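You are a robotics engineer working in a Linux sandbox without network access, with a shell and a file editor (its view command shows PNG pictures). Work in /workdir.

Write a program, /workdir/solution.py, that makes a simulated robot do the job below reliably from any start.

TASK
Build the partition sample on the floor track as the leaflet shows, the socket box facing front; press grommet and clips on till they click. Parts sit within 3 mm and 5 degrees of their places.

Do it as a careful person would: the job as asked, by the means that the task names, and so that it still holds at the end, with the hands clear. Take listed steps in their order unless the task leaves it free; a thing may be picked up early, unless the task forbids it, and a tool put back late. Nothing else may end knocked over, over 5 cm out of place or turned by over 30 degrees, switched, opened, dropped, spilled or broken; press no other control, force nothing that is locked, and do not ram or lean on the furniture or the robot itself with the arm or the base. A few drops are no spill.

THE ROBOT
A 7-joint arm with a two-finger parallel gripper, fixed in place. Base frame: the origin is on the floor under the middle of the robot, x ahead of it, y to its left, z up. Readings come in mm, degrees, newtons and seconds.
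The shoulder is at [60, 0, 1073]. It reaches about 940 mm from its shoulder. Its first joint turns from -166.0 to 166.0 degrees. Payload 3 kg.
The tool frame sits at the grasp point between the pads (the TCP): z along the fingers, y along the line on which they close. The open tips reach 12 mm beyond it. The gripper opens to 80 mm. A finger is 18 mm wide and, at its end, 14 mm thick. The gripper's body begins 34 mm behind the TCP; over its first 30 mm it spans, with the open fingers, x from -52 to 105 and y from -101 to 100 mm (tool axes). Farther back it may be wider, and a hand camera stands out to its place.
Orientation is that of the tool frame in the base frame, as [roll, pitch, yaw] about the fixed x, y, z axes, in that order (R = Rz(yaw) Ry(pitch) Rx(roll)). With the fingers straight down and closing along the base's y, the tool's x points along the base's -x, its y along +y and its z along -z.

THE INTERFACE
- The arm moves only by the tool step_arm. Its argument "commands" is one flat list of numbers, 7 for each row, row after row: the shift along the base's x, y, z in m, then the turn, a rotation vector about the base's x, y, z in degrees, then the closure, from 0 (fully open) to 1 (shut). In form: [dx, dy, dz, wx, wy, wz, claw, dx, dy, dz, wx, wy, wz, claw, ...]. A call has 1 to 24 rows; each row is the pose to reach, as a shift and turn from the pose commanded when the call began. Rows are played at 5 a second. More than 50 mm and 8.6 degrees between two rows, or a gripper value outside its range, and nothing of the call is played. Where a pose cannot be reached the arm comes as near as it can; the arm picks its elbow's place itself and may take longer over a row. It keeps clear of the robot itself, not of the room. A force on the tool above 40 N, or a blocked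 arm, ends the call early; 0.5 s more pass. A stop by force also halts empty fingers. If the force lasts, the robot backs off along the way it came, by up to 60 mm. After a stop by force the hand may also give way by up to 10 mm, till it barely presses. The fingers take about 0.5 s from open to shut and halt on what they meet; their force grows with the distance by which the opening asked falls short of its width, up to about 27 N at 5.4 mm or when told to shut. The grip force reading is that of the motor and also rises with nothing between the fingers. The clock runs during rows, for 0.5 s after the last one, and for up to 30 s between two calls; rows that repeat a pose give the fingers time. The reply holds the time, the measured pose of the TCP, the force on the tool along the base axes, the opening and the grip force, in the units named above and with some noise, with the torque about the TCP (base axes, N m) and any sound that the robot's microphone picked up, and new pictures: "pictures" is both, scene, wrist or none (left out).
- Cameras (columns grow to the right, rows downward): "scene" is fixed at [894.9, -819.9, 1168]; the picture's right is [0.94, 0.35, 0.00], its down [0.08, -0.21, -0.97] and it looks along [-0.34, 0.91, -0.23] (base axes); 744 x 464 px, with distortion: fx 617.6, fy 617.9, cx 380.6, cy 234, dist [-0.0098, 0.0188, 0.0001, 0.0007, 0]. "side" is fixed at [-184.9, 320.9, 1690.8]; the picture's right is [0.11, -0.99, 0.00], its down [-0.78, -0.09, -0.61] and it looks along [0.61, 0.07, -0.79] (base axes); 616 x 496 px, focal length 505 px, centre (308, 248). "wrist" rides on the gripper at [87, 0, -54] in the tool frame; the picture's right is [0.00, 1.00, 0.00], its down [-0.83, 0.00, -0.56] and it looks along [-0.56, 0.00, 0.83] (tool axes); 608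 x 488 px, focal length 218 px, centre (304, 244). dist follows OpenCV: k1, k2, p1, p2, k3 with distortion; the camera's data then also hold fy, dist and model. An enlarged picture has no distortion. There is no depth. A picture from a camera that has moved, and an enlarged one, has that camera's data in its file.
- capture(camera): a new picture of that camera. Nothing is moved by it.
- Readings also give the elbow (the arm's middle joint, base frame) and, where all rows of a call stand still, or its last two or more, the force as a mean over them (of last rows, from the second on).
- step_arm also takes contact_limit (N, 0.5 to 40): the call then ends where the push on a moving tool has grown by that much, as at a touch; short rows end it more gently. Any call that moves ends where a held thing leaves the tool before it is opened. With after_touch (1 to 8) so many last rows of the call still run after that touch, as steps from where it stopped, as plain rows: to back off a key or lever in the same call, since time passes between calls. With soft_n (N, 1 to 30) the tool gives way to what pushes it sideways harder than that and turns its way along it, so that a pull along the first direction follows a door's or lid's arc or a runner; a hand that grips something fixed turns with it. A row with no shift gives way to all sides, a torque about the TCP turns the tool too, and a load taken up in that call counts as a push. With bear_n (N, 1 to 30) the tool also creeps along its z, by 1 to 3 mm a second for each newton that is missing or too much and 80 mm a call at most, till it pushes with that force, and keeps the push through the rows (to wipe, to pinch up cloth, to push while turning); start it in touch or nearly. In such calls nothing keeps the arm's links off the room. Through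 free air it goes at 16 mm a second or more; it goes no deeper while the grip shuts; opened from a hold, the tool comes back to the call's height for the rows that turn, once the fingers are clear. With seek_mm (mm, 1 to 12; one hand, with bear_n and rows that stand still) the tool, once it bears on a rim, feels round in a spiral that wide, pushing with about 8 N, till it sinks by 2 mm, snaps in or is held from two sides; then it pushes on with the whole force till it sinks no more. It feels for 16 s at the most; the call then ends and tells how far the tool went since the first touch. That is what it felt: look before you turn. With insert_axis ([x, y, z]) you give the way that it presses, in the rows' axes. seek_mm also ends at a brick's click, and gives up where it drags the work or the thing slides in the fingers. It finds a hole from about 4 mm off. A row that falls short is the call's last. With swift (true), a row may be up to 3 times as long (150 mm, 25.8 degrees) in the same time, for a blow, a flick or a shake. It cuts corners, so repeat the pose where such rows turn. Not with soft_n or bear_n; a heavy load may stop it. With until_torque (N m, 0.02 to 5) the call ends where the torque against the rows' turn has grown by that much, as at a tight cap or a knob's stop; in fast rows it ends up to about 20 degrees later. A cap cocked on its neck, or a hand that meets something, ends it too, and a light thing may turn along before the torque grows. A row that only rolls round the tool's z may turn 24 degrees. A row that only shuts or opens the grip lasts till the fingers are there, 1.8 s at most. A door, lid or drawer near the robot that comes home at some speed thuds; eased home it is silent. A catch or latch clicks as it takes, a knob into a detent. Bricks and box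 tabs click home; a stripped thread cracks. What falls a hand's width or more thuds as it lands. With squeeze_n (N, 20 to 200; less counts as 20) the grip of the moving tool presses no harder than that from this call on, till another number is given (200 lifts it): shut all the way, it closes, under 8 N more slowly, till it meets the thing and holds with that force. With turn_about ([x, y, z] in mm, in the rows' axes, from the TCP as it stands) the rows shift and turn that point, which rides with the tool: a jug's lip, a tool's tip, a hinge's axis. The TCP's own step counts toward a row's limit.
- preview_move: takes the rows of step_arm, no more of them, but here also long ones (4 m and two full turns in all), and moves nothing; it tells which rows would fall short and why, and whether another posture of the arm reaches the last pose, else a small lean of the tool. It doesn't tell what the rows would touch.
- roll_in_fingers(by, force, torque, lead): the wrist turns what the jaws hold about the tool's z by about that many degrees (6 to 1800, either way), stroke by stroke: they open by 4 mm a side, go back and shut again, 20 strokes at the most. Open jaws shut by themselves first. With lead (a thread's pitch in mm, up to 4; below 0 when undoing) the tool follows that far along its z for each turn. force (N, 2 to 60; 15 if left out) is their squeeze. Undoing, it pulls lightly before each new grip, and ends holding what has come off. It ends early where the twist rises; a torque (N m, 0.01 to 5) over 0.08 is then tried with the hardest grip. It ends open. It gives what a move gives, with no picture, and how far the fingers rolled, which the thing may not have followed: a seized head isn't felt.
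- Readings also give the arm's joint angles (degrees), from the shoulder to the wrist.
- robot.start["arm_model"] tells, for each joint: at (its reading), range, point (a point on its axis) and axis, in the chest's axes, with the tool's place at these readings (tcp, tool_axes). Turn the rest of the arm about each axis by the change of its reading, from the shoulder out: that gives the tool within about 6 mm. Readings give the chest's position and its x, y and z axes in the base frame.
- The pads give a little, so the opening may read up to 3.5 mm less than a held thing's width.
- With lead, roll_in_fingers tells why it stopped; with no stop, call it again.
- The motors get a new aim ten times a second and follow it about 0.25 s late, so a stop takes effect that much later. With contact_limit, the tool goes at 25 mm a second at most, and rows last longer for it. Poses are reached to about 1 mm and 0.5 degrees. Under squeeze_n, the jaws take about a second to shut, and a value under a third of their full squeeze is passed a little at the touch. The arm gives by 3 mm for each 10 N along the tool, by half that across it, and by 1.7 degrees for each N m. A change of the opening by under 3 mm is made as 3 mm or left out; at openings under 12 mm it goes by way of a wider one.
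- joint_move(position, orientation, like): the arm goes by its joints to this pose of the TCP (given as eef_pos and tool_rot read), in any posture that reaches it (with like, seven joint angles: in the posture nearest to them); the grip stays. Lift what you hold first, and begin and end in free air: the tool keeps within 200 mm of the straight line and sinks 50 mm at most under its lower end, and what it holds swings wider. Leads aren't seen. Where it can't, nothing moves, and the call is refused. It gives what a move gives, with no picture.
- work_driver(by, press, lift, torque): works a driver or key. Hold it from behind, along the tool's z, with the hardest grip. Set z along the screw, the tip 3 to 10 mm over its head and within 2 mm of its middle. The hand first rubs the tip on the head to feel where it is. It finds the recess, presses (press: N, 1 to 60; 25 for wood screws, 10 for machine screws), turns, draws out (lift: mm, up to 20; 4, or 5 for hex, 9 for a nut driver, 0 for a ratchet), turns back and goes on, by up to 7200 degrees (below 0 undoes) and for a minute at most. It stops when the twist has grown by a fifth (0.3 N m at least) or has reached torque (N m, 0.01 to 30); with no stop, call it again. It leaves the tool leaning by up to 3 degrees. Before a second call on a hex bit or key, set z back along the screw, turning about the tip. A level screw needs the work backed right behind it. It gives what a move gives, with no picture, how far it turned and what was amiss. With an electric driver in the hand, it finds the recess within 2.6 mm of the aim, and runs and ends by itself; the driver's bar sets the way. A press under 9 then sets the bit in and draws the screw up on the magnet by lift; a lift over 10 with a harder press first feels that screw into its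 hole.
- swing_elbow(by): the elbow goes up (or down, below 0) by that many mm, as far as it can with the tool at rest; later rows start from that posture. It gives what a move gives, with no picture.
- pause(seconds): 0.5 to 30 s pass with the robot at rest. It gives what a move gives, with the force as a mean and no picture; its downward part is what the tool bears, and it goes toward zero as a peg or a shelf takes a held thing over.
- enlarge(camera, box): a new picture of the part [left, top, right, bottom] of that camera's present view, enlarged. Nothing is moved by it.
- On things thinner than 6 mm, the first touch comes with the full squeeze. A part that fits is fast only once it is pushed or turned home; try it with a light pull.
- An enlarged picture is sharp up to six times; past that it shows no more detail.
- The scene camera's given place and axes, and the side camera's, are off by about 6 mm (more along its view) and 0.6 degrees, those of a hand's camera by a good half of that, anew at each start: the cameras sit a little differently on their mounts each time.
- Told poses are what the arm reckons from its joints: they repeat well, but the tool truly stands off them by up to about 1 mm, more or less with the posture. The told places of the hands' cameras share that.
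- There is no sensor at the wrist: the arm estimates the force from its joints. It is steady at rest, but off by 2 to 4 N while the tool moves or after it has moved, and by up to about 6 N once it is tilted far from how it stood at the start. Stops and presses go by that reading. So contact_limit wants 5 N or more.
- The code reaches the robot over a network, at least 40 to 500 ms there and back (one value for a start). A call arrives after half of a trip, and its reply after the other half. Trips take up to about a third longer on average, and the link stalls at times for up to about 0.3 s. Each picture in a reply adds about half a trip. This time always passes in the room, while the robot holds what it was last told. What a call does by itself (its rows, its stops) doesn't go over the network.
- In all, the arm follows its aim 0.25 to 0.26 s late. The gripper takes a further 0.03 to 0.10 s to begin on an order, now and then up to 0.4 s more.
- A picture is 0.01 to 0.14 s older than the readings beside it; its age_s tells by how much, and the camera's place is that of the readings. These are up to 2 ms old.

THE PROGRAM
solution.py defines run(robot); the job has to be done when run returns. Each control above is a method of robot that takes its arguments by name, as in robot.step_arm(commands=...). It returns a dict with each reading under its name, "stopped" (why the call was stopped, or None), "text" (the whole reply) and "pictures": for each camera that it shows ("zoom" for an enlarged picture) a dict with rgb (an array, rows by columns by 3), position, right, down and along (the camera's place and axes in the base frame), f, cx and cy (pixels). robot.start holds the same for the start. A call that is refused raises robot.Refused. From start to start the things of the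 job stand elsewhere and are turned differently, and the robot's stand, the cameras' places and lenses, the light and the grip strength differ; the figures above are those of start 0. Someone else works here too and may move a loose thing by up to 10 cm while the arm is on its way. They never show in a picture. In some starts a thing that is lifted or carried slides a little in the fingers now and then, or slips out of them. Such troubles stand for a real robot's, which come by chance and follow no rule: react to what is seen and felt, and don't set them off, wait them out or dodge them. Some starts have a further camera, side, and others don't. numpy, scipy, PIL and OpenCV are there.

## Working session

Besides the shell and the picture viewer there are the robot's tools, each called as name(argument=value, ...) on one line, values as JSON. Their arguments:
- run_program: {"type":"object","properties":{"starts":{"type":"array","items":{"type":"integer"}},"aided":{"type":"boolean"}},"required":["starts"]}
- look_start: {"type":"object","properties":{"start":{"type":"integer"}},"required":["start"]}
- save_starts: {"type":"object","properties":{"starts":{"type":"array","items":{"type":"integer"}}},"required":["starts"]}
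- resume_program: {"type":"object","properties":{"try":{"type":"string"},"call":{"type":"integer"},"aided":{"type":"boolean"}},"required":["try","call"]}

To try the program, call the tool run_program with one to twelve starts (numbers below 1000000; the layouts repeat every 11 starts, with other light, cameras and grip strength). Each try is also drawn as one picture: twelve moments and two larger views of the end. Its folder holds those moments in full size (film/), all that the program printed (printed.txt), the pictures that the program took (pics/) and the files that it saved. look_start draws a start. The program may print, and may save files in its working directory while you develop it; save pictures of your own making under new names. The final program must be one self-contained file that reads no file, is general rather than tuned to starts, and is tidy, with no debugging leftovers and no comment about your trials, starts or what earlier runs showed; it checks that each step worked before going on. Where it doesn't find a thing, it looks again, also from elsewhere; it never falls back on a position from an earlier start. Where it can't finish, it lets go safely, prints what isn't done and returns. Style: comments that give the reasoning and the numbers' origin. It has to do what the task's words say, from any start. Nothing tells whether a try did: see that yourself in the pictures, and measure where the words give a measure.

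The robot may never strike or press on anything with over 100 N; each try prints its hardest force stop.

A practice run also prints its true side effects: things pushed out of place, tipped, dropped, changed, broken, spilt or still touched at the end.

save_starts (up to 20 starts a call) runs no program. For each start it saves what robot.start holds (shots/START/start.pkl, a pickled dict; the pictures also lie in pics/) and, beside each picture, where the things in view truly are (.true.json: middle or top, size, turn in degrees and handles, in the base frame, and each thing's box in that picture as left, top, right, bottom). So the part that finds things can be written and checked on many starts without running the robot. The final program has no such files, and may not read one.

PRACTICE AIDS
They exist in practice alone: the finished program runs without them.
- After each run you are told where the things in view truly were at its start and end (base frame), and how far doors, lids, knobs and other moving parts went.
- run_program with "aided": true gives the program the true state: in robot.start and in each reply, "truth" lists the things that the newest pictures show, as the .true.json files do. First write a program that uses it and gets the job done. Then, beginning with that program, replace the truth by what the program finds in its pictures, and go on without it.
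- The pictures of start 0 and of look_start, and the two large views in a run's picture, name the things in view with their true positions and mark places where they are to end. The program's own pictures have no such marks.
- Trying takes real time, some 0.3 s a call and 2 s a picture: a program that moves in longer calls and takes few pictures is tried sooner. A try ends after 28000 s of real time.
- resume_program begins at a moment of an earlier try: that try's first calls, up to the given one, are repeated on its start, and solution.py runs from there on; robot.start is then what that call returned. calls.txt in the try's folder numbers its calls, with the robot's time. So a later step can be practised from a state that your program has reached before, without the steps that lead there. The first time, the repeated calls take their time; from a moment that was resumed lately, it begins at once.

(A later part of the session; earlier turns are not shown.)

```bash
cd /workdir; cat src/g_moves.py src/g_survey.py src/z_dev.py
```

```text
# ---------------------------------------------------------------------------
# Moving about the bench without touching anything.
# ---------------------------------------------------------------------------

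BENCH = 740.0            # a workbench's usual height; it is measured with the floor track
SHELF = 8.0              # the rack and the holder carry their parts this high over the bench
# The robot's own column, and the mast on the back corner of its stand.
STAND = Thing(Shape([drum(105, (740, 1170), 60, 0), drum(30, (740, 1800), -165, 170)]), np.eye(4))


class Trouble(Exception):
    """A step that didn't work out; the job looks again and goes on from what it sees."""


def straight(start, end, step):
    n = int(apart(start, end)[0] / step) + 1
    return [between(start, end, (i + 1) / n) for i in range(n)]


class Mover:
    """Knows what stands on the bench and takes the hand, and what it holds, round it."""

    def __init__(self, robot):
        self.arm = Arm(robot)
        self.chain = self.arm.chain
        self.bench = BENCH
        self.tallest = LEAFLET.shape.high[2] + 15        # how high a thing may stand of which nothing is known
        self.fixtures = []       # the floor track, the leaflet, the rack and the holder
        self.parts = []
        self.held = None

    def things(self, but=()):
        return [t for t in self.fixtures + self.parts if t is not self.held and t not in but]

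    def moving(self, tool):
        """The hand and its load with the tool at this pose."""
        return hand_at(tool, self.arm.width) + ([Thing(self.held.shape, tool @ self.held.pose)] if self.held else [])

    def arm_room(self, joints, things):
        """The gap between the forearm and these things or the bench."""
        balls = self.chain.forearm(joints).reshape(-1, 3)
        gaps = [t.shape.gap(apply(inv(t.pose), balls)).min() for t in things]
        return min(gaps + [balls[:, 2].min() - self.bench]) - 75

    def room(self, poses, joints, enough=25.0):
        """The smallest gap along a way. Loose things may have been moved since they were
        seen, so all that moves should also stay over the tallest of them."""
        things = self.things()
        least = min(enough, self.arm_room(joints, things))
        for pose in poses:
            moving = self.moving(pose)
            least = min(clearance(moving, things + [STAND], least), max(lowest(moving) - self.bench - self.tallest + 15, 8))
        return least

    def sweep(self, start, end, joints, end_joints):
        """Tool poses along which the joints turn evenly; that way the wrist unwinds as it must."""
        poses = self.chain.forward(np.linspace(joints, end_joints, 100))[0]
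        # Rows of 32 mm or 7 degrees at most, shorter at both ends so that the load isn't jerked.
        steps = [max(way / 32, angle / 7, 1e-6) for way, angle in map(apart, poses[:-1], poses[1:])]
        done = np.r_[0, np.cumsum(steps)]
        n = int(done[-1]) + 3
        pace = np.minimum(1, np.minimum(np.arange(1, n + 1), np.arange(n, 0, -1)) / 3)
        shares = np.interp(np.cumsum(pace) / pace.sum() * done[-1], done, np.linspace(0, 1, 100))
        joints = joints + np.outer(shares, end_joints - joints)
        # The model is a millimetre off; blend that out so that both ends are exact.
        first, last = inv(poses[0]) @ start, inv(poses[-1]) @ end
        poses = self.chain.forward(joints)[0]
        return [pose @ between(first, last, share) for pose, share in zip(poses, shares)], joints

    def raised(self, pose, height, near=None):
        """A pose over the given one at which all that moves is this high over the bench, and its
        posture. It is drawn toward the robot, or away from it, if the arm needs that."""
        inward = unit((self.chain.shoulder - pose[:3, 3]) * (1, 1, 0))
        rise = max(0, self.bench + height - lowest(self.moving(pose)))
        poses = [shift(*inward * way) @ shift(z=rise) @ pose for way in (0, 15, 30, 60, 120, 200, -40)]
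        joints, reached = self.chain.solve(poses, near)
        for i in np.flatnonzero(reached):
            return poses[i], joints[i]
        return None

    def way(self, goal, joints, height):
        """Straight up to a height, across, and straight down: the room that it leaves and its three legs."""
        arm = self.arm
        start = self.raised(arm.pose, height, arm.joints) if height else (arm.pose, arm.joints)
        end = self.raised(goal, height) if height else (goal, joints)
        if not start or not end:
            return -1, None
        up, down = straight(arm.pose, start[0], 20), straight(end[0], goal, 20)
        across, postures = self.sweep(start[0], end[0], start[1], end[1])
        things = self.things() + [STAND]
        if height and min(clearance(self.moving(pose), things, 2) for pose in up + down[:-1]) < 0:
            return -1, None
        return self.room(across, postures), (up, across, down)

    def travel(self, goal):
        """Takes the tool to a pose in free air by the lowest way that is clear."""
        arm = self.arm
        joints, reached = self.chain.solve([goal])
        if not reached[0]:
            raise Trouble('a pose is out of reach')
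        best = -1, None
        for height in (0, 165, 215, 290, 370):
            room, legs = self.way(goal, joints[0], height)
            if room > best[0] + 2:
                best = room, legs
            if room >= 24:
                break
        if best[0] < 3:
            raise Trouble('there is no clear way')
        up, across, down = best[1]
        done = arm.follow(up + across)
        if done:
            arm.lift_elbow()
            done = len(down) == 1 and apart(arm.pose, goal)[0] < 1.5 or arm.follow(down)
        trace('travel', len(up), len(across), len(down), 'room %.0f' % best[0], arm.joints)  # DEV
        if not done or apart(arm.pose, goal)[0] > 5:
            raise Trouble('the arm stopped on its way: %s' % (arm.stopped or 'out of reach'))

    def facing(self, target, yaw, lean, distance):
        """The tool pose that has target 14 degrees above the picture's middle, well clear of the fingers."""
        pose = pointing_down(yaw, lean)
        return shift(*target - apply(pose @ self.arm.seat, distance * unit(np.array([0, -0.25, 1])))) @ pose

    def turn_to(self, target, yaw, lean, distance):
        """Brings the camera to face target, as near to this yaw and lean as is easy; False if it can't."""
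        tries = np.array(list(itertools.product(range(-180, 180, 15), range(-30, 41, 10), (1, 1.3))))
        poses = [self.facing(target, yaw + turned, leant, distance * farther) for turned, leant, farther in tries]
        joints, reached = self.chain.solve(poses)
        cost = np.abs(tries[:, 0]) / 45 + np.abs(tries[:, 1] - lean) / 12 + 4 * tries[:, 2] + self.chain.strain(joints)
        for i in np.argsort(cost):
            if reached[i] and self.room([poses[i]], joints[i]) >= 24:
                self.travel(poses[i])
                self.arm.rest()
                return True
        return False


# ---------------------------------------------------------------------------
# Looking over the bench, at first and whenever something isn't where it was.
# ---------------------------------------------------------------------------

FIELD = 660.0, 350.0     # how far along and across the floor track parts are looked for: the whole bench
# How the kit comes laid out, the plainest parts first. Any other way of lying is tried after these.
LAID_OUT = {GREEN: shift(z=SHELF), PINK: shift(z=SHELF), HEAD: np.eye(4), WOOL: np.eye(4), BOX: np.eye(4),
            CONDUIT: shift(z=SHELF), STUD: np.eye(4), CLIP: CLIP.resting(turn('y', 90)), GROMMET: np.eye(4)}


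def outline(*things, margin=8.0):
    """Points that a picture of these things has to take in."""
    return np.vstack([apply(t.pose, block(*zip(t.shape.low - margin, t.shape.high + margin))) for t in things])


class Surveyor(Mover):

    def __init__(self, robot):
        super().__init__(robot)
        self.base = self.home = None     # the floor track, and its pose as first measured
        self.built = {}                  # the parts that are in, by the name of their place
        self.lost = []                   # the kinds of the parts that are missing, and where they were last
        self.trodden = np.zeros((0, 3))  # points at which things have stood on the bench

    def loose(self):
        return [part for part in self.parts if part is not self.held and part not in self.built.values()]

    def look(self, target, points, sides):
        """Pictures of these points. Each side is a turn from the way that the arm reaches, a lean and a distance."""
        outward = heading(target - self.chain.shoulder)
        return [self.arm.photo(points) for turned, lean, distance in sides
                if self.turn_to(target, outward + turned, lean, distance)]

    def sweep_bench(self, turned=0.0):
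        """Pictures in a zigzag along the bench, so that each spot is seen from several places."""
        views, floor = [], self.floor()
        back = floor[:3, 1] * np.sign(floor[:3, 1] @ (floor[:3, 3] - self.chain.shoulder))
        for k, along in enumerate(np.linspace(-430, 430, 6)):
            target = apply(floor, (along, 0, PLATE)) + 60 * (-1) ** k * back
            if self.turn_to(target, heading(back) + turned * (-1) ** k, (20, 0)[k % 2], 440):
                views.append(self.arm.photo(apply(floor, block((along - 200, along + 200), both(240), (0, 120)))))
        return views

    def floor(self):
        return self.base.pose @ shift(z=-PLATE)

    def find_track(self):
        """The fixed camera is aimed at the work, so the search begins on its axis."""
        scene = camera_of(self.arm.robot.start['pictures']['scene'])
        aim = scene[:3, 3] + scene[:3, 2] * (BENCH + 110 - scene[2, 3]) / scene[2, 2] - self.chain.shoulder
        for swing, reach in [(0, np.clip(np.hypot(*aim[:2]), 400, 700))] + [(a, 520) for a in (25, -25, 60, -60, 100, -100)]:
            spot = shift(*self.chain.shoulder[:2], BENCH) @ turn('z', heading(aim) + swing) @ shift(reach)
            views = self.look(spot[:3, 3], None, [(0, 0, 480)])
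            for base in hunt(BASE, [shift(z=PLATE)], views, [], spot, (450, 450)):
                if worth(base, views, []) > 0.55:
                    return base, views
        raise Trouble('the floor track was not found')

    def survey(self):
        """Finds the floor track, the leaflet and all the parts, and calibrates the hand camera."""
        arm = self.arm
        arm.opening = 0.0                # shut fingers hide the least
        self.base, views = self.find_track()
        self.fixtures.append(self.base)
        views += self.sweep_bench()
        arm.mount.tint = np.median(np.vstack([view.image[::8, ::8].reshape(-1, 3) for view in views]), axis=0)
        calibrate(self.base, views, [], arm.mount)
        for more in (0, 50):
            views += self.sweep_bench(more) if more else []
            leaflet = hunt(LEAFLET, [np.eye(4)], views, self.fixtures, self.floor(), (FIELD[0], FIELD[1] + 100))[:1]
            if leaflet:
                break
        self.fixtures += leaflet
        self.tallest = SHELF + GREEN.shape.high[2]
        # Views from all round, near and far, tell the camera's shift from its turn.
        views += self.look(self.base.pose[:3, 3], outline(self.base), [
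            (0, -20, 330), (-90, 35, 260), (-90, -20, 420), (90, -20, 330), (90, 35, 420), (0, 30, 260)])
        calibrate(self.base, views, self.fixtures, arm.mount)
        turn_to_front(self.base, views, self.fixtures)
        self.home, self.bench = self.base.pose, self.floor()[2, 3]
        trace('calibrated', self.home[:3, 3], heading(self.home[:3, 0]), six(twist(arm.mount.six)), agreement(self.base, views))  # DEV
        for sheet in leaflet:
            seat(sheet, views, self.fixtures, 12)
        for kind, rest in LAID_OUT.items():
            wanted = sum(place.kind is kind for place in PLACES)
            missing = wanted - self.gather(kind, wanted, [rest], views, self.floor(), FIELD)
            self.lost += [(kind, None)] * missing
        self.trodden = np.vstack([apply(thing.pose, thing.shape.corners) for thing in self.things()
                                  if thing.shape not in (GREEN.shape, PINK.shape)])

    def gather(self, kind, wanted, rests, views, floor, half):
        """Takes up to wanted parts that the views show into the list of known things; returns how many."""
        count = 0
        for part in hunt(kind, rests, views, self.things(), floor, half, wanted):
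            if count < wanted and self.inspect(part, views):
                count += 1
                self.parts.append(part)
                if lowest([part]) > self.bench + SHELF / 2:
                    self.note_support(part, views)
                trace('found', kind.name, part.middle, heading(part.pose[:3, 0]), part.pose[2, :3])  # DEV
        return count

    def inspect(self, part, views):
        """Looks closer, from side after side, till it is clear that a part is there and which way round."""
        others, close = self.things(), []
        for turned in (0, 70, -70, 140, None):
            lead = turn_right_way(part, views + close, others) if part.kind is not PINK else np.inf
            score = worth(part, close or views, others)
            trace('inspect', part.kind.name, '%.2f lead %.1f' % (score, lead), [v.number for v in close])  # DEV
            if score > SURE and lead > 2 or turned is None or len(close) > 1 and lead > 2:
                return score > DOUBTFUL + 0.05
            close += self.look(part.middle, outline(part, margin=20), [(turned, -5, 270)])
            seat(part, views + close, others)

    def note_support(self, part, views):
        """A board stands in the rack, the conduit in its holder; the hand has to keep off these too."""
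        if part.kind is CONDUIT:
            spot = shift(*part.middle[:2], self.bench)
            self.fixtures += hunt(HOLDER, [np.eye(4)], views, self.fixtures, spot, (6, 6))[:1]
        elif part.kind in (GREEN, PINK):
            self.fixtures.append(Thing(RACK, part.pose))
        if part.kind is PINK and part.pose[:3, 0] @ self.home[:3, 0] < 0:
            part.pose = part.pose @ HALF_Z       # it looks the same both ways; leave it as it stands

    def lose(self, part):
        self.lost.append((part.kind, (self.arm.pose @ part.pose if part.held else part.pose) @ np.r_[part.shape.middle, 1]))
        self.parts.remove(part)
        self.built = {name: other for name, other in self.built.items() if other is not part}
        if part is self.held:
            self.held = None

    def review(self, views):
        """Checks that the loose parts in these views still stand where they did; False if one doesn't."""
        others, still = self.things(), True
        for part in self.loose():
            seen = agreement(part, views, others, 1.0)
            if seen.count > max(40, 0.5 * seen.offered, 0.2 * len(part.shape.marks)) and seen.share < DOUBTFUL:
                seat(part, views, others, 6)
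                trace('review', part.kind.name, seen, worth(part, views, others), [v.number for v in views])  # DEV
                if worth(part, views, others) < DOUBTFUL + 0.05:
                    self.lose(part)
                    still = False
        return still

    def find_lost(self):
        """Looks for each missing part near where it was, and then over the whole bench."""
        while self.lost:
            kind, last = self.lost.pop(0)
            rests = [kind.resting(rest) for rest in kind.rests] + [LAID_OUT[kind]] * (kind in (GREEN, PINK, CONDUIT))
            views = []
            if last is not None:
                spot = shift(*last[:2], self.bench)
                views = self.look(spot[:3, 3], apply(spot, drum(200, (0, 130))), [(0, 20, 400), (60, -5, 400), (-60, -5, 400)])
                self.review(views)
                if self.gather(kind, 1, rests, views, spot, (220, 220)):
                    continue
            views += self.sweep_bench(50)
            self.review(views)
            if not self.gather(kind, 1, rests, views, self.floor(), FIELD):
                self.lost.append((kind, None))
                raise Trouble('the %s was not found' % kind.name)


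import pickle, time  # DEV
KNOWN = {'text', 'time_s', 'eef_pos', 'tool_rot', 'wrist_force', 'ft_torque', 'width', 'grasp_force', 'joint angles', 'elbow', 'chest position', 'chest axes', 'pictures', 'truth', 'arm_model', 'mean force', "joints allow a turn about the tool's z of"}  # DEV
KEPT = []; TRACE = 'trace.txt'  # DEV
np.set_printoptions(precision=2, suppress=True, linewidth=170)  # DEV
def trace(*a):  # DEV
    if a[0] != 'reply' or a[1]: print(*a, file=open(TRACE, 'a'))  # DEV
def keep(view, reply):  # DEV
    KEPT.append(1); view.number = len(KEPT)  # DEV
    pic = dict(reply['pictures']['zoom']); pic['rgb'] = cv2.imencode('.png', pic['rgb'])[1]  # DEV
    with open('views.pkl', 'ab') as f: pickle.dump((pic, view.tool, view.width, view.mount.six.copy() if view.mount else None, reply.get('truth')), f)  # DEV
def truth_parts(truth):  # DEV
    K = {'steel': STUD, 'wool': WOOL, 'blue': BOX, 'head': HEAD, 'white': CONDUIT, 'green': GREEN, 'pink': PINK, 'black': GROMMET, 'orange': CLIP}  # DEV
    out = []  # DEV
    for t in truth:  # DEV
        if t['name'].split()[0] not in K: continue  # DEV
        k = K[t['name'].split()[0]]; P = shift(*t['centre'][:2], t['foot_top_z'][0] - 0.5) @ turn('z', t['yaw'])  # DEV
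        if k is CLIP and t['tilt'] > 45: P = P @ shift(z=11) @ turn('y', 90) @ shift(0, 0, -15.5)  # DEV
        out.append(Part(k, P))  # DEV
    return out  # DEV
def six(T): return untwist(T) * [1, 1, 1, 57.3, 57.3, 57.3]  # DEV
```

```bash
cd /workdir; cat src/h_grasp.py; cat old_handle.py
```

```text
# ---------------------------------------------------------------------------
# Choosing a grasp that suits both where a part is and where it is to go.
# ---------------------------------------------------------------------------

SPARE = 16.0             # the fingers come down this much wider than the part
LET_GO = 7.0             # and open by this much to let go of it
STAND_OFF = 14.0         # the last look at a part is taken with the fingertips this far from it
# The hand's underside for a part between the fingers: from x, to x, and its z, with 3 mm to spare.
UNDERSIDE = (-24, 24, -31), (-56, -22, -39), (71, 116, -45), (-49, 49, -105)

Grasps = collections.namedtuple('Grasps', 'pose width depth touch size cost')
Plan = collections.namedtuple('Plan', 'cost grasp width depth goal number')


def pinch_grasps(shape, pinch, axes):
    """Slides the pads over a pinch's faces, from every direction."""
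    cell = max(0.75, np.sqrt(np.ptp(pinch.xs) * np.ptp(pinch.zs)) / 45)
    xs, zs = (np.linspace(*span, 2 * int(np.ptp(span) / cell) + 1)[1::2] for span in (pinch.xs, pinch.zs))
    face = block(xs, [0], zs)
    cell_area = np.ptp(pinch.xs) * np.ptp(pinch.zs) / len(face)
    for lean, flip in itertools.product(range(0, 360, 10 if pinch.round else 5), (0, 180)):
        tool = pointing_down(flip, lean)
        seen, body = apply(inv(tool), face), apply(inv(axes @ tool), shape.skeleton)
        beside = body[(np.abs(body[:, 1]) > pinch.width / 2 + 1) & (np.abs(body[:, 1]) < pinch.width / 2 + 34)]
        low, high = seen[:, 0].min(), seen[:, 0].max()
        for x in np.linspace(low, high, 2 * (3 if pinch.round else 13) + 1)[1:-1]:
            strip = seen[np.abs(seen[:, 0] - x) < 9]
            deepest = min([beside[np.abs(beside[:, 0] - x) < 9.8, 2].min(initial=np.inf) - 13]
                          + [body[(body[:, 0] > x + a) & (body[:, 0] < x + b), 2].min(initial=np.inf) - z
                             for a, b, z in UNDERSIDE])
            for depth in (7, 9.5, 12, 16, 22):
                z = strip[:, 2].min() - cell / 2 + depth - 12
                under = strip[np.abs(strip[:, 2] - z - 3) < 9]
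                if z > deepest or len(under) * cell_area < 45:
                    continue
                touch = under.mean(0)
                size = np.linalg.norm(under - touch, axis=1).mean()
                # Prefer much of the pad in touch, about its middle, and a reserve for sliding.
                cost = pinch.cost + 120 / (len(under) * cell_area) + 8 / depth + (abs(touch[0] - x) / 4) ** 2
                yield axes @ tool @ shift(x, 0, z), pinch.width, depth, apply(axes @ tool, touch), size, cost


@functools.lru_cache(maxsize=None)
def grasps_of(kind):
    """All the ways to pinch a kind of part, in its own frame."""
    found = [grasp for pinch in kind.pinches for spin in (range(0, 180, 15) if pinch.round and kind is BOX else [0])
             for grasp in pinch_grasps(kind.shape, pinch, turn('z', spin) @ pinch.axes)]
    return Grasps(*map(np.array, zip(*found)))


# A few points on the hand's underside, and on a fingertip whose pad lies at y = 0.
PROBES = np.vstack([PALM.skeleton, CAMERA.skeleton])
PROBES = PROBES[np.unique((PROBES / 22).round(), axis=0, return_index=True)[1]]
PROBES = PROBES[PROBES[:, 2] > -130]
TIP = block(both(9), (0, 14), [12])


class Relief:
    """The heights of things on a 3 mm grid: a rough test of very many poses of the hand at once."""

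    def __init__(self, things, bench):
        corners = [apply(thing.pose, thing.shape.corners) for thing in things]
        self.low = np.vstack(corners).min(0)[:2] - 9
        self.heights = np.zeros(self.cells(np.vstack(corners)).max(0) + 4)
        for thing, points in zip(things, corners):
            (left, near), (right, far) = self.cells(points).min(0), self.cells(points).max(0) + 1
            grid = block(self.low[0] + 3 * np.arange(left, right), self.low[1] + 3 * np.arange(near, far), [bench])
            back, sky = inv(thing.pose), 1e6
            share = thing.shape.cut(apply(back, (*thing.middle[:2], bench + sky)), apply(back, grid), 0.5)
            patch = self.heights[left:right, near:far]
            np.maximum(patch, (bench + sky * (1 - np.minimum(share, 2))).reshape(patch.shape), out=patch)

    def cells(self, points):
        return np.round((points[..., :2] - self.low) / 3).astype(int)

    def clear(self, tools, openings):
        tips = [(TIP + openings[:, None, None] * (0, 0.5, 0)) * (1, side, 1) for side in both(1)]
        points = np.concatenate(tips + [np.broadcast_to(PROBES, (len(tools),) + PROBES.shape)], axis=1)
        points = points @ tools[:, :3, :3].transpose(0, 2, 1) + tools[:, None, :3, 3]
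        cells = np.clip(self.cells(points), 0, np.array(self.heights.shape) - 1)
        return (points[..., 2] > self.heights[cells[..., 0], cells[..., 1]]).all(1)


class Planner(Surveyor):

    def on_bench(self, kind, turned, x=0.0, y=0.0):
        return shift(x, y, self.bench) @ kind.resting(turned)

    def awkwardness(self, kind, grasps, pose):
        """For each grasp, how bad it is with the part at this pose; inf if the hand would meet the bench."""
        up = pose[2] @ grasps.pose                  # the tool's axes' heights, and its own
        tilt = np.degrees(np.arccos(np.clip(-up[:, 2], -1, 1)))
        body = (up[:, :3] @ np.vstack([PALM.corners, CAMERA.corners]).T).min(1)
        tips = 12 * up[:, 2] - 9 * np.abs(up[:, 0]) - (grasps.width / 2 + SPARE / 2 + 14) * np.abs(up[:, 1])
        spare = up[:, 3] - self.bench + np.minimum(body - 1.5, tips)
        lever = np.linalg.norm(np.cross(grasps.touch - kind.shape.middle, pose[2, :3]), axis=1)
        cost = (tilt / 25) ** 2 + 0.2 * kind.heft * lever / grasps.size + np.maximum(0, 4 - spare) / 4
        return np.where((tilt < 62) & (spare > 1.5), cost, np.inf)

    def rated(self, kind, grasps, poses, wider, relief):
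        """The awkwardness of every grasp at each of these poses; inf where it is plainly out of reach or blocked."""
        known, costs = {}, np.full((len(poses), len(grasps.pose)), np.inf)
        for row, pose in zip(costs, poses):
            key = pose[2].round(2).tobytes()
            if key not in known:
                known[key] = self.awkwardness(kind, grasps, pose)
            some = np.flatnonzero(known[key] < np.inf)
            some = some[self.chain.may_reach(pose @ grasps.pose[some])]
            some = some[relief.clear(pose @ grasps.pose[some], np.minimum(80, grasps.width[some] + wider))]
            row[some] = known[key][some]
        return costs

    def best_tool(self, tools, costs, width, depth, rise, things):
        """Of these tool poses, the one that the hand can best come to, leave, and rise from
        by rise mm: its cost and its number."""
        tried = np.flatnonzero(costs < np.inf)
        joints, reached = self.chain.solve(np.vstack([tools[tried], shift(z=rise) @ tools[tried]]))
        joints = joints.reshape(2, -1, 7)
        costs = np.where(reached.reshape(2, -1).all(0), costs[tried] + 0.4 * self.chain.strain(joints).sum(0), np.inf)
        best = np.inf, None
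        for n in np.argsort(costs):
            if costs[n] + 0.3 >= best[0]:
                break
            tool = tools[tried[n]]
            back = tool @ shift(z=-depth - STAND_OFF)
            ways = [tool, between(tool, back, 0.5)] + [shift(z=z) @ back for z in (0, 30, 60, 90)]
            least = min(10.0, self.arm_room(joints[:, n], things) - 10)
            for pose in ways + [shift(z=z) @ tool for z in range(20, int(rise), 20)]:
                least = clearance(hand_at(pose, width), things + [STAND], least) if least >= 1 else least
            if least >= 1:
                best = min(best, (costs[n] + 3 / least, tried[n]), key=lambda option: option[0])
        return best

    def plan(self, part, things, goals, entry=10.0):
        """The best grasp for bringing part, among things, to one of the goals from entry mm above it."""
        kind, grasps, relief = part.kind, grasps_of(part.kind), Relief(things, self.bench)
        starts, goals = part.pose @ np.array(kind.twins), np.array(goals)
        taking = self.rated(kind, grasps, starts, SPARE, relief)
        some = taking.min(0) < np.inf
        grasps, taking = Grasps(*(field[some] for field in grasps)), taking[:, some]
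        putting = 1.5 * self.rated(kind, grasps, goals, LET_GO, relief)
        bound = grasps.cost + taking.min(0) + putting.min(0) + 0.6
        best, tries = None, collections.Counter()
        for i in np.argsort(bound):
            if bound[i] >= (best.cost if best else np.inf) or sum(tries.values()) >= (40 if best else 250):
                break
            pose, width, depth = grasps.pose[i], grasps.width[i], grasps.depth[i]
            # Grasps from one direction and near each other mostly fare alike.
            family = tuple(np.r_[pose[:3, :3].ravel() * 20, pose[:3, 3] / 25].round())
            if tries[family] >= 3:
                continue
            tries[family] += 1
            take, s = self.best_tool(starts @ pose, taking[:, i], min(80, width + SPARE), depth, 35, things)
            if s is not None:
                put, g = self.best_tool(goals @ pose, putting[:, i], width + LET_GO, depth, entry + 30, things)
                if grasps.cost[i] + take + put < (best.cost if best else np.inf):
                    twin = kind.twins[s]
                    best = Plan(grasps.cost[i] + take + put, twin @ pose, width, depth, goals[g] @ inv(twin), g)
        return best

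    def spots(self, part, things):
        """Free places on the bench, the roomiest and handiest first. The bench is known
        to lie under all that is inside the outline of what has stood on it."""
        outline = ConvexHull(self.trodden[:, :2]).equations
        low, high = self.trodden.min(0), self.trodden.max(0)
        grid = block(np.arange(low[0], high[0], 20), np.arange(low[1], high[1], 20), [self.bench + 10])
        inside = -(grid[:, :2] @ outline[:, :2].T + outline[:, 2]).max(1)
        room = np.min([t.shape.gap(apply(inv(t.pose), grid)) for t in things], axis=0)
        reach = np.linalg.norm((grid - self.chain.shoulder)[:, :2], axis=1)
        worth = np.minimum(room, 190) - 0.3 * np.abs(reach - 540) - np.maximum(0, part.shape.radius + 20 - inside)
        worth[(room < part.shape.radius + 12) | (inside < 0.6 * part.shape.radius)] = -np.inf
        found = []
        for i in np.argsort(-worth):
            if worth[i] > -np.inf and all(np.linalg.norm(grid[i, :2] - other) > 70 for other in found):
                found.append(grid[i, :2])
        return found[:2]

    def stages(self, kind, goals):
        """The ways in which a part can lie on the bench: how many carries each is from the goals, the
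        turn, and the turns from which it can be let go. A clip rocks onto its legs from a lean of
        25 degrees (its middle of mass is 24 mm over feet 22 mm long), so 12 are safe."""
        rests = {}
        for rest, twin in itertools.product(kind.rests, kind.twins):
            rests.setdefault(tuple((rest @ twin)[2, :3].round(2) + 0.0), rest @ twin)
        leans = [np.eye(4)] + [turn(axis, a) for axis in 'xy' for a in both(12) if kind in (CLIP, GROMMET)]
        left = [(rest, [lean @ rest for lean in leans]) for rest in rests.values()]
        grasps, found = grasps_of(kind), []
        useful = np.any([(goal @ grasps.pose)[:, 2, 2] < -np.cos(np.radians(35)) for goal in goals], axis=0)
        for carries in (1, 2, 3):
            next_to = [stage for stage in left
                       if (useful & (self.awkwardness(kind, grasps, self.on_bench(kind, stage[0])) < np.inf)).any()]
            left = [stage for stage in left if not any(stage is other for other in next_to)]
            for rest, releases in next_to:
                found.append((carries, rest, releases))
                for release in releases:
                    useful = useful | (self.awkwardness(kind, grasps, self.on_bench(kind, release)) < np.inf)
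        return found

    def detour(self, part, things, goals, entry, most):
        """The first carry of a way that sets part down, so many times at most, and takes it anew:
        its plan and where the part will lie."""
        kind = part.kind
        spots = self.spots(part, things)
        for carries, rest, releases in self.stages(kind, goals):
            places = [(spot, turn('z', yaw)) for spot in spots for yaw in range(0, 360, 30)]
            for _ in range(4 if places and carries <= most else 0):
                stops = [self.on_bench(kind, yaw @ release, *spot) for spot, yaw in places for release in releases]
                plan = self.plan(part, things, stops)
                if not plan:
                    break
                spot, yaw = places.pop(plan.number // len(releases))
                there = Part(kind, self.on_bench(kind, yaw @ rest, *spot) @ inv(stops[plan.number]) @ plan.goal)
                if (self.plan(there, things, goals, entry) if carries == 1
                        else self.detour(there, things, goals, entry, carries - 1)):
                    return plan, there.pose
        return None


# ---------------------------------------------------------------------------
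# Taking a part, and putting it in.
# ---------------------------------------------------------------------------



def outline(*things, margin=8.0):
    """Points that a picture of these things has to take in."""
    return np.vstack([apply(t.pose, block(*zip(t.shape.low - margin, t.shape.high + margin))) for t in things])


# A part can slide between the pads, along the tool's x and z, and swing about the line between them.
SLIDES = block(np.arange(-9, 9.1, 1.5), np.arange(-6, 15.1, 1.5), np.arange(-21, 21.1, 1.5))
SLIDE_MOVES = np.array([shift(x, 0, z) @ turn('y', angle) for x, z, angle in SLIDES])
SLIDE_ODDS = 1 - 0.06 * np.minimum(1, np.linalg.norm(SLIDES, axis=1) / 6)


class Handler(Planner):

    def __init__(self, robot):
        super().__init__(robot)
        self.base = self.home = None     # the floor track, and its pose as first measured
        self.built = {}                  # the parts that are in, by the name of their place

    def in_room(self, part):
        return Thing(part.shape, self.arm.pose @ part.pose) if part.held else part

    def take(self, part, plan):
        arm = self.arm
        arm.opening = min(80.0, plan.width + SPARE)

        def tool(back=0.0):
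            return part.pose @ plan.grasp @ shift(z=-back)

        back = plan.depth + STAND_OFF
        arm.follow([arm.pose] * 2)
        over = self.raised(shift(z=40) @ tool(back), TALLEST + 20)
        if not over:
            raise Trouble('the %s is out of reach' % part.kind.name)
        self.travel(over[0])
        arm.rest()
        views = [arm.photo(outline(part, margin=60))]
        self.confirm(part, views)
        if not arm.feel(tool(back), 5):
            raise Trouble('the hand met something on its way to the %s' % part.kind.name)
        arm.rest()
        views.append(arm.photo(outline(part)))
        self.confirm(part, views[1:])
        if not (arm.feel(tool(back), 5) and arm.feel(tool(), 3)):
            arm.line(tool(back), 10)
            raise Trouble('the fingers met something at the %s' % part.kind.name)
        arm.settle(tool())
        # The squeeze is at its full 27 N when the opening asked is 5.4 mm short.
        arm.grip(plan.width - 6 if plan.width > 20 else 0)
        trace('grip', part.kind.name, plan.width, arm.width, arm.squeeze, arm.force, 'off', six(inv(tool()) @ arm.pose))  # DEV
        if not plan.width - 4.5 < arm.width < plan.width + 2 or arm.width < 1:
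            arm.grip(min(80.0, plan.width + SPARE))
            arm.line(tool(back), 10)
            raise Trouble('the fingers did not close on the %s as they should' % part.kind.name)
        self.held, self.grip_width = part, arm.width
        part.pose, part.held = inv(plan.grasp), True
        if not arm.line(shift(z=35) @ arm.pose, 6):
            raise Trouble('the %s did not come away' % part.kind.name)
        arm.rest()
        self.check_hold([arm.photo(outline(self.in_room(part)))])

    def confirm(self, part, views):
        was = part.pose
        others = self.things()
        fit([(part, level_axes(part), (2, 2, 0.5, 0.7, 0.7, 2))], views, others)
        trace('confirm', part.kind.name, six(inv(was) @ part.pose), agreement(part, views, others), views[-1].number)  # DEV

    def check_hold(self, views):
        """Measures how the part sits between the fingers."""
        part, arm = self.held, self.arm
        if arm.width < self.grip_width - 1.5:
            raise Trouble('the %s slipped out of the fingers' % part.kind.name)
        was = part.pose
        search(part, inv(part.pose), SLIDE_MOVES, SLIDE_ODDS, views)
        found = part.pose  # DEV
        fit([(part, inv(part.pose), (1.5, 0.5, 1.5, 0.7, 2, 1))], views, slacks=(1.0, 0.5, 0.25))
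        trace('hold', part.kind.name, six(found @ inv(was))[[0, 2, 4]], six(part.pose @ inv(was)), agreement(part, views), views[-1].number, arm.width)  # DEV

    def let_go(self, plan, lies):
        """Opens the fingers and draws them back; the part is expected at lies."""
        arm, part = self.arm, self.held
        self.held, part.held, part.pose = None, False, lies
        arm.grip(max(plan.width + LET_GO, 14))
        arm.line(arm.pose @ shift(z=-plan.depth - STAND_OFF), 6)

    def set_down(self, plan, lies):
        """Puts the held part on the bench."""
        arm, part = self.arm, self.held
        self.travel(shift(z=25) @ plan.goal @ inv(part.pose))
        arm.rest()
        self.check_hold([arm.photo(outline(self.in_room(part)))])
        arm.feel(shift(z=6) @ plan.goal @ inv(part.pose), 4)
        arm.feel(shift(z=-0.5) @ plan.goal @ inv(part.pose), 1.5)
        trace('set down', six(inv(plan.goal) @ arm.pose @ part.pose), arm.stopped, arm.force)  # DEV
        arm.photo(outline(self.in_room(part)))  # DEV
        self.let_go(plan, lies)
        arm.line(shift(z=40) @ arm.pose, 15)
        arm.rest()
        view = arm.photo(outline(part, margin=30))
        fit([(part, level_axes(part), (5, 5, 0.3, 0.3, 0.3, 4))], [view], self.things(), (4, 2, 1, 0.5))
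        trace('lies', six(inv(lies) @ part.pose), agreement(part, [view], self.things()), view.number)  # DEV

    def refit(self, views, names):
        """The arm's reckoning is off by up to 1 mm, differently in each posture. So the sample,
        and these parts of it, are measured anew from the posture in which the work is done."""
        own = {name: inv(self.base.pose) @ part.pose for name, part in self.built.items()}
        self.base.pose = self.home
        others = self.things() + ([self.held] if self.held else [])
        fit([(self.base, np.eye(4), (0.6, 0.6, 0.4, 0.04, 0.04, 0.1))], views, others, (1.0, 0.5, 0.25))
        trace('base', six(inv(self.home) @ self.base.pose), agreement(self.base, views, others), [v.number for v in views])  # DEV
        for name, part in self.built.items():
            part.pose = self.base.pose @ own[name]
        for name in names:
            part = self.built[name]
            fit([(part, np.eye(4), (1, 1, 0.7, 0.7, 0.7, 1))], views, others, (1.5, 1.0, 0.5, 0.25))
            trace('  ', name, six(inv(self.base.pose @ PLACE[name].pose) @ part.pose), agreement(part, views, others))  # DEV

    def guidance(self, place):
        """How far the parts that guide this one stand off their places where it meets them (x, y)."""
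        mouth = place.pose[:3, 3] + (0, 0, place.entry)
        offsets = []
        for name in place.guides:
            guide, home = self.built[name], PLACE[name].pose
            point = np.clip(apply(inv(home), mouth), guide.shape.low, guide.shape.high)
            offsets.append(apply(inv(self.base.pose) @ guide.pose, point) - apply(home, point))
        return np.mean(offsets, axis=0)[:2] * place.along if offsets else np.zeros(2)

    def put(self, place, plan):
        arm, part = self.arm, self.held
        twin = inv(self.home @ shift(z=place.loose) @ place.pose) @ plan.goal
        board = place.kind in (GREEN, PINK)

        def tool(height, aside=(0, 0)):
            return self.base.pose @ shift(*aside, height) @ place.pose @ twin @ inv(part.pose)

        def height():
            return (inv(self.base.pose @ place.pose @ twin) @ arm.pose @ part.pose @ inv(twin))[2, 3]

        def near():
            return Thing(place.kind.shape, self.base.pose @ place.pose)

        # The part hides much of its place, so look from beside it first.
        self.travel(tool(place.entry + 30, (0, -60)))
        arm.rest()
        views = [arm.photo(outline(self.base, near(), *(self.built[name] for name in place.guides)))]
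        self.refit(views, place.guides)
        for attempt in range(4):
            self.travel(tool(place.entry + 30)) if not attempt else None
            arm.line(tool(place.entry + 8), 10)
            arm.rest()
            views = views[:1] + [arm.photo(outline(self.in_room(part), near(), margin=20))]
            self.check_hold(views[1:])
            self.refit(views, place.guides)
            aim = self.guidance(place)
            trace('aim', aim)  # DEV
            outward = np.array([0, np.sign(place.pose[1, 3])]) * board
            arm.settle(tool(place.entry + 5, aim + 3 * outward))
            entries = [place.entry] if not board else [28]
            top, entry = place.entry + 5, entries[0]
            heights = np.r_[np.arange(top, entry + 3, -4.5), np.arange(entry + 3, entry - 4, -1.5),
                            np.arange(entry - 4, place.loose + 4, -4.5)]
            heights = np.r_[heights[heights > place.loose + 4], place.loose + np.array([4, 2.5, 1, -0.3, -1.2])]
            arm.follow([tool(h, aim + outward * np.interp(h, (34, 50), (0.3, 3))) for h in heights], contact_limit=8)
            reached = (inv(self.base.pose) @ arm.pose @ part.pose @ inv(twin))[2, 3] - place.pose[2, 3]
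            trace('down', place.name, 'height %.1f' % reached, arm.stopped, arm.force, arm.torque, arm.width, arm.clicks)  # DEV
            if reached < place.loose + 1.5 or place.clicks and reached < place.entry - 2:
                break
            arm.photo(outline(self.in_room(part), near(), margin=20))  # DEV
            arm.line(tool(place.entry + 8, aim), 6)
        else:
            raise Trouble('the %s does not go in' % place.name)
        self.let_go(plan, arm.pose @ part.pose @ inv(twin) if place.clicks else self.base.pose @ place.pose)
        self.built[place.name] = part
        arm.line(shift(z=30) @ arm.pose, 15)
        arm.rest()
        self.refit([arm.photo(outline(part, margin=40))], [place.name])
        if place.clicks:
            self.press(place)

    def press(self, place):
        """Presses a part home with both fingertips, side by side across the sample."""
        arm, part = self.arm, self.built[place.name]
        top = apply(part.pose, (0, 0, part.shape.high[2]))
        home = apply(self.base.pose @ place.pose, (0, 0, part.shape.high[2]))
        arm.grip(16)
        poses = [shift(*top) @ shift(z=12) @ pointing_down(heading(self.base.pose[:3, 0]) + yaw) for yaw in (0, 180)]
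        joints, reached = self.chain.solve(poses)
        tool = poses[np.argmin(np.where(reached, self.chain.strain(joints) + np.abs(joints - arm.joints).max(1) / 200, np.inf))]
        self.travel(shift(z=25) @ tool)
        arm.settle(shift(z=4) @ tool)
        clicks = arm.clicks
        for depth in np.arange(0, top[2] - home[2] + 14, 1.5):  # DEV
            arm.note(arm.robot.step_arm(commands=[0, 0, -0.0015 if depth else -0.004, 0, 0, 0, 0.8]))  # DEV
            trace('press %.1f over home %.2f' % (depth, arm.pose[2, 3] - 12 - home[2]), arm.force, arm.stopped, arm.clicks)  # DEV
            if arm.clicks > clicks or arm.stopped: trace(arm.text); break  # DEV
        arm.line(shift(z=45) @ tool, 10)
        arm.rest()
        self.refit([arm.photo(outline(part, margin=40))], [place.name])
```

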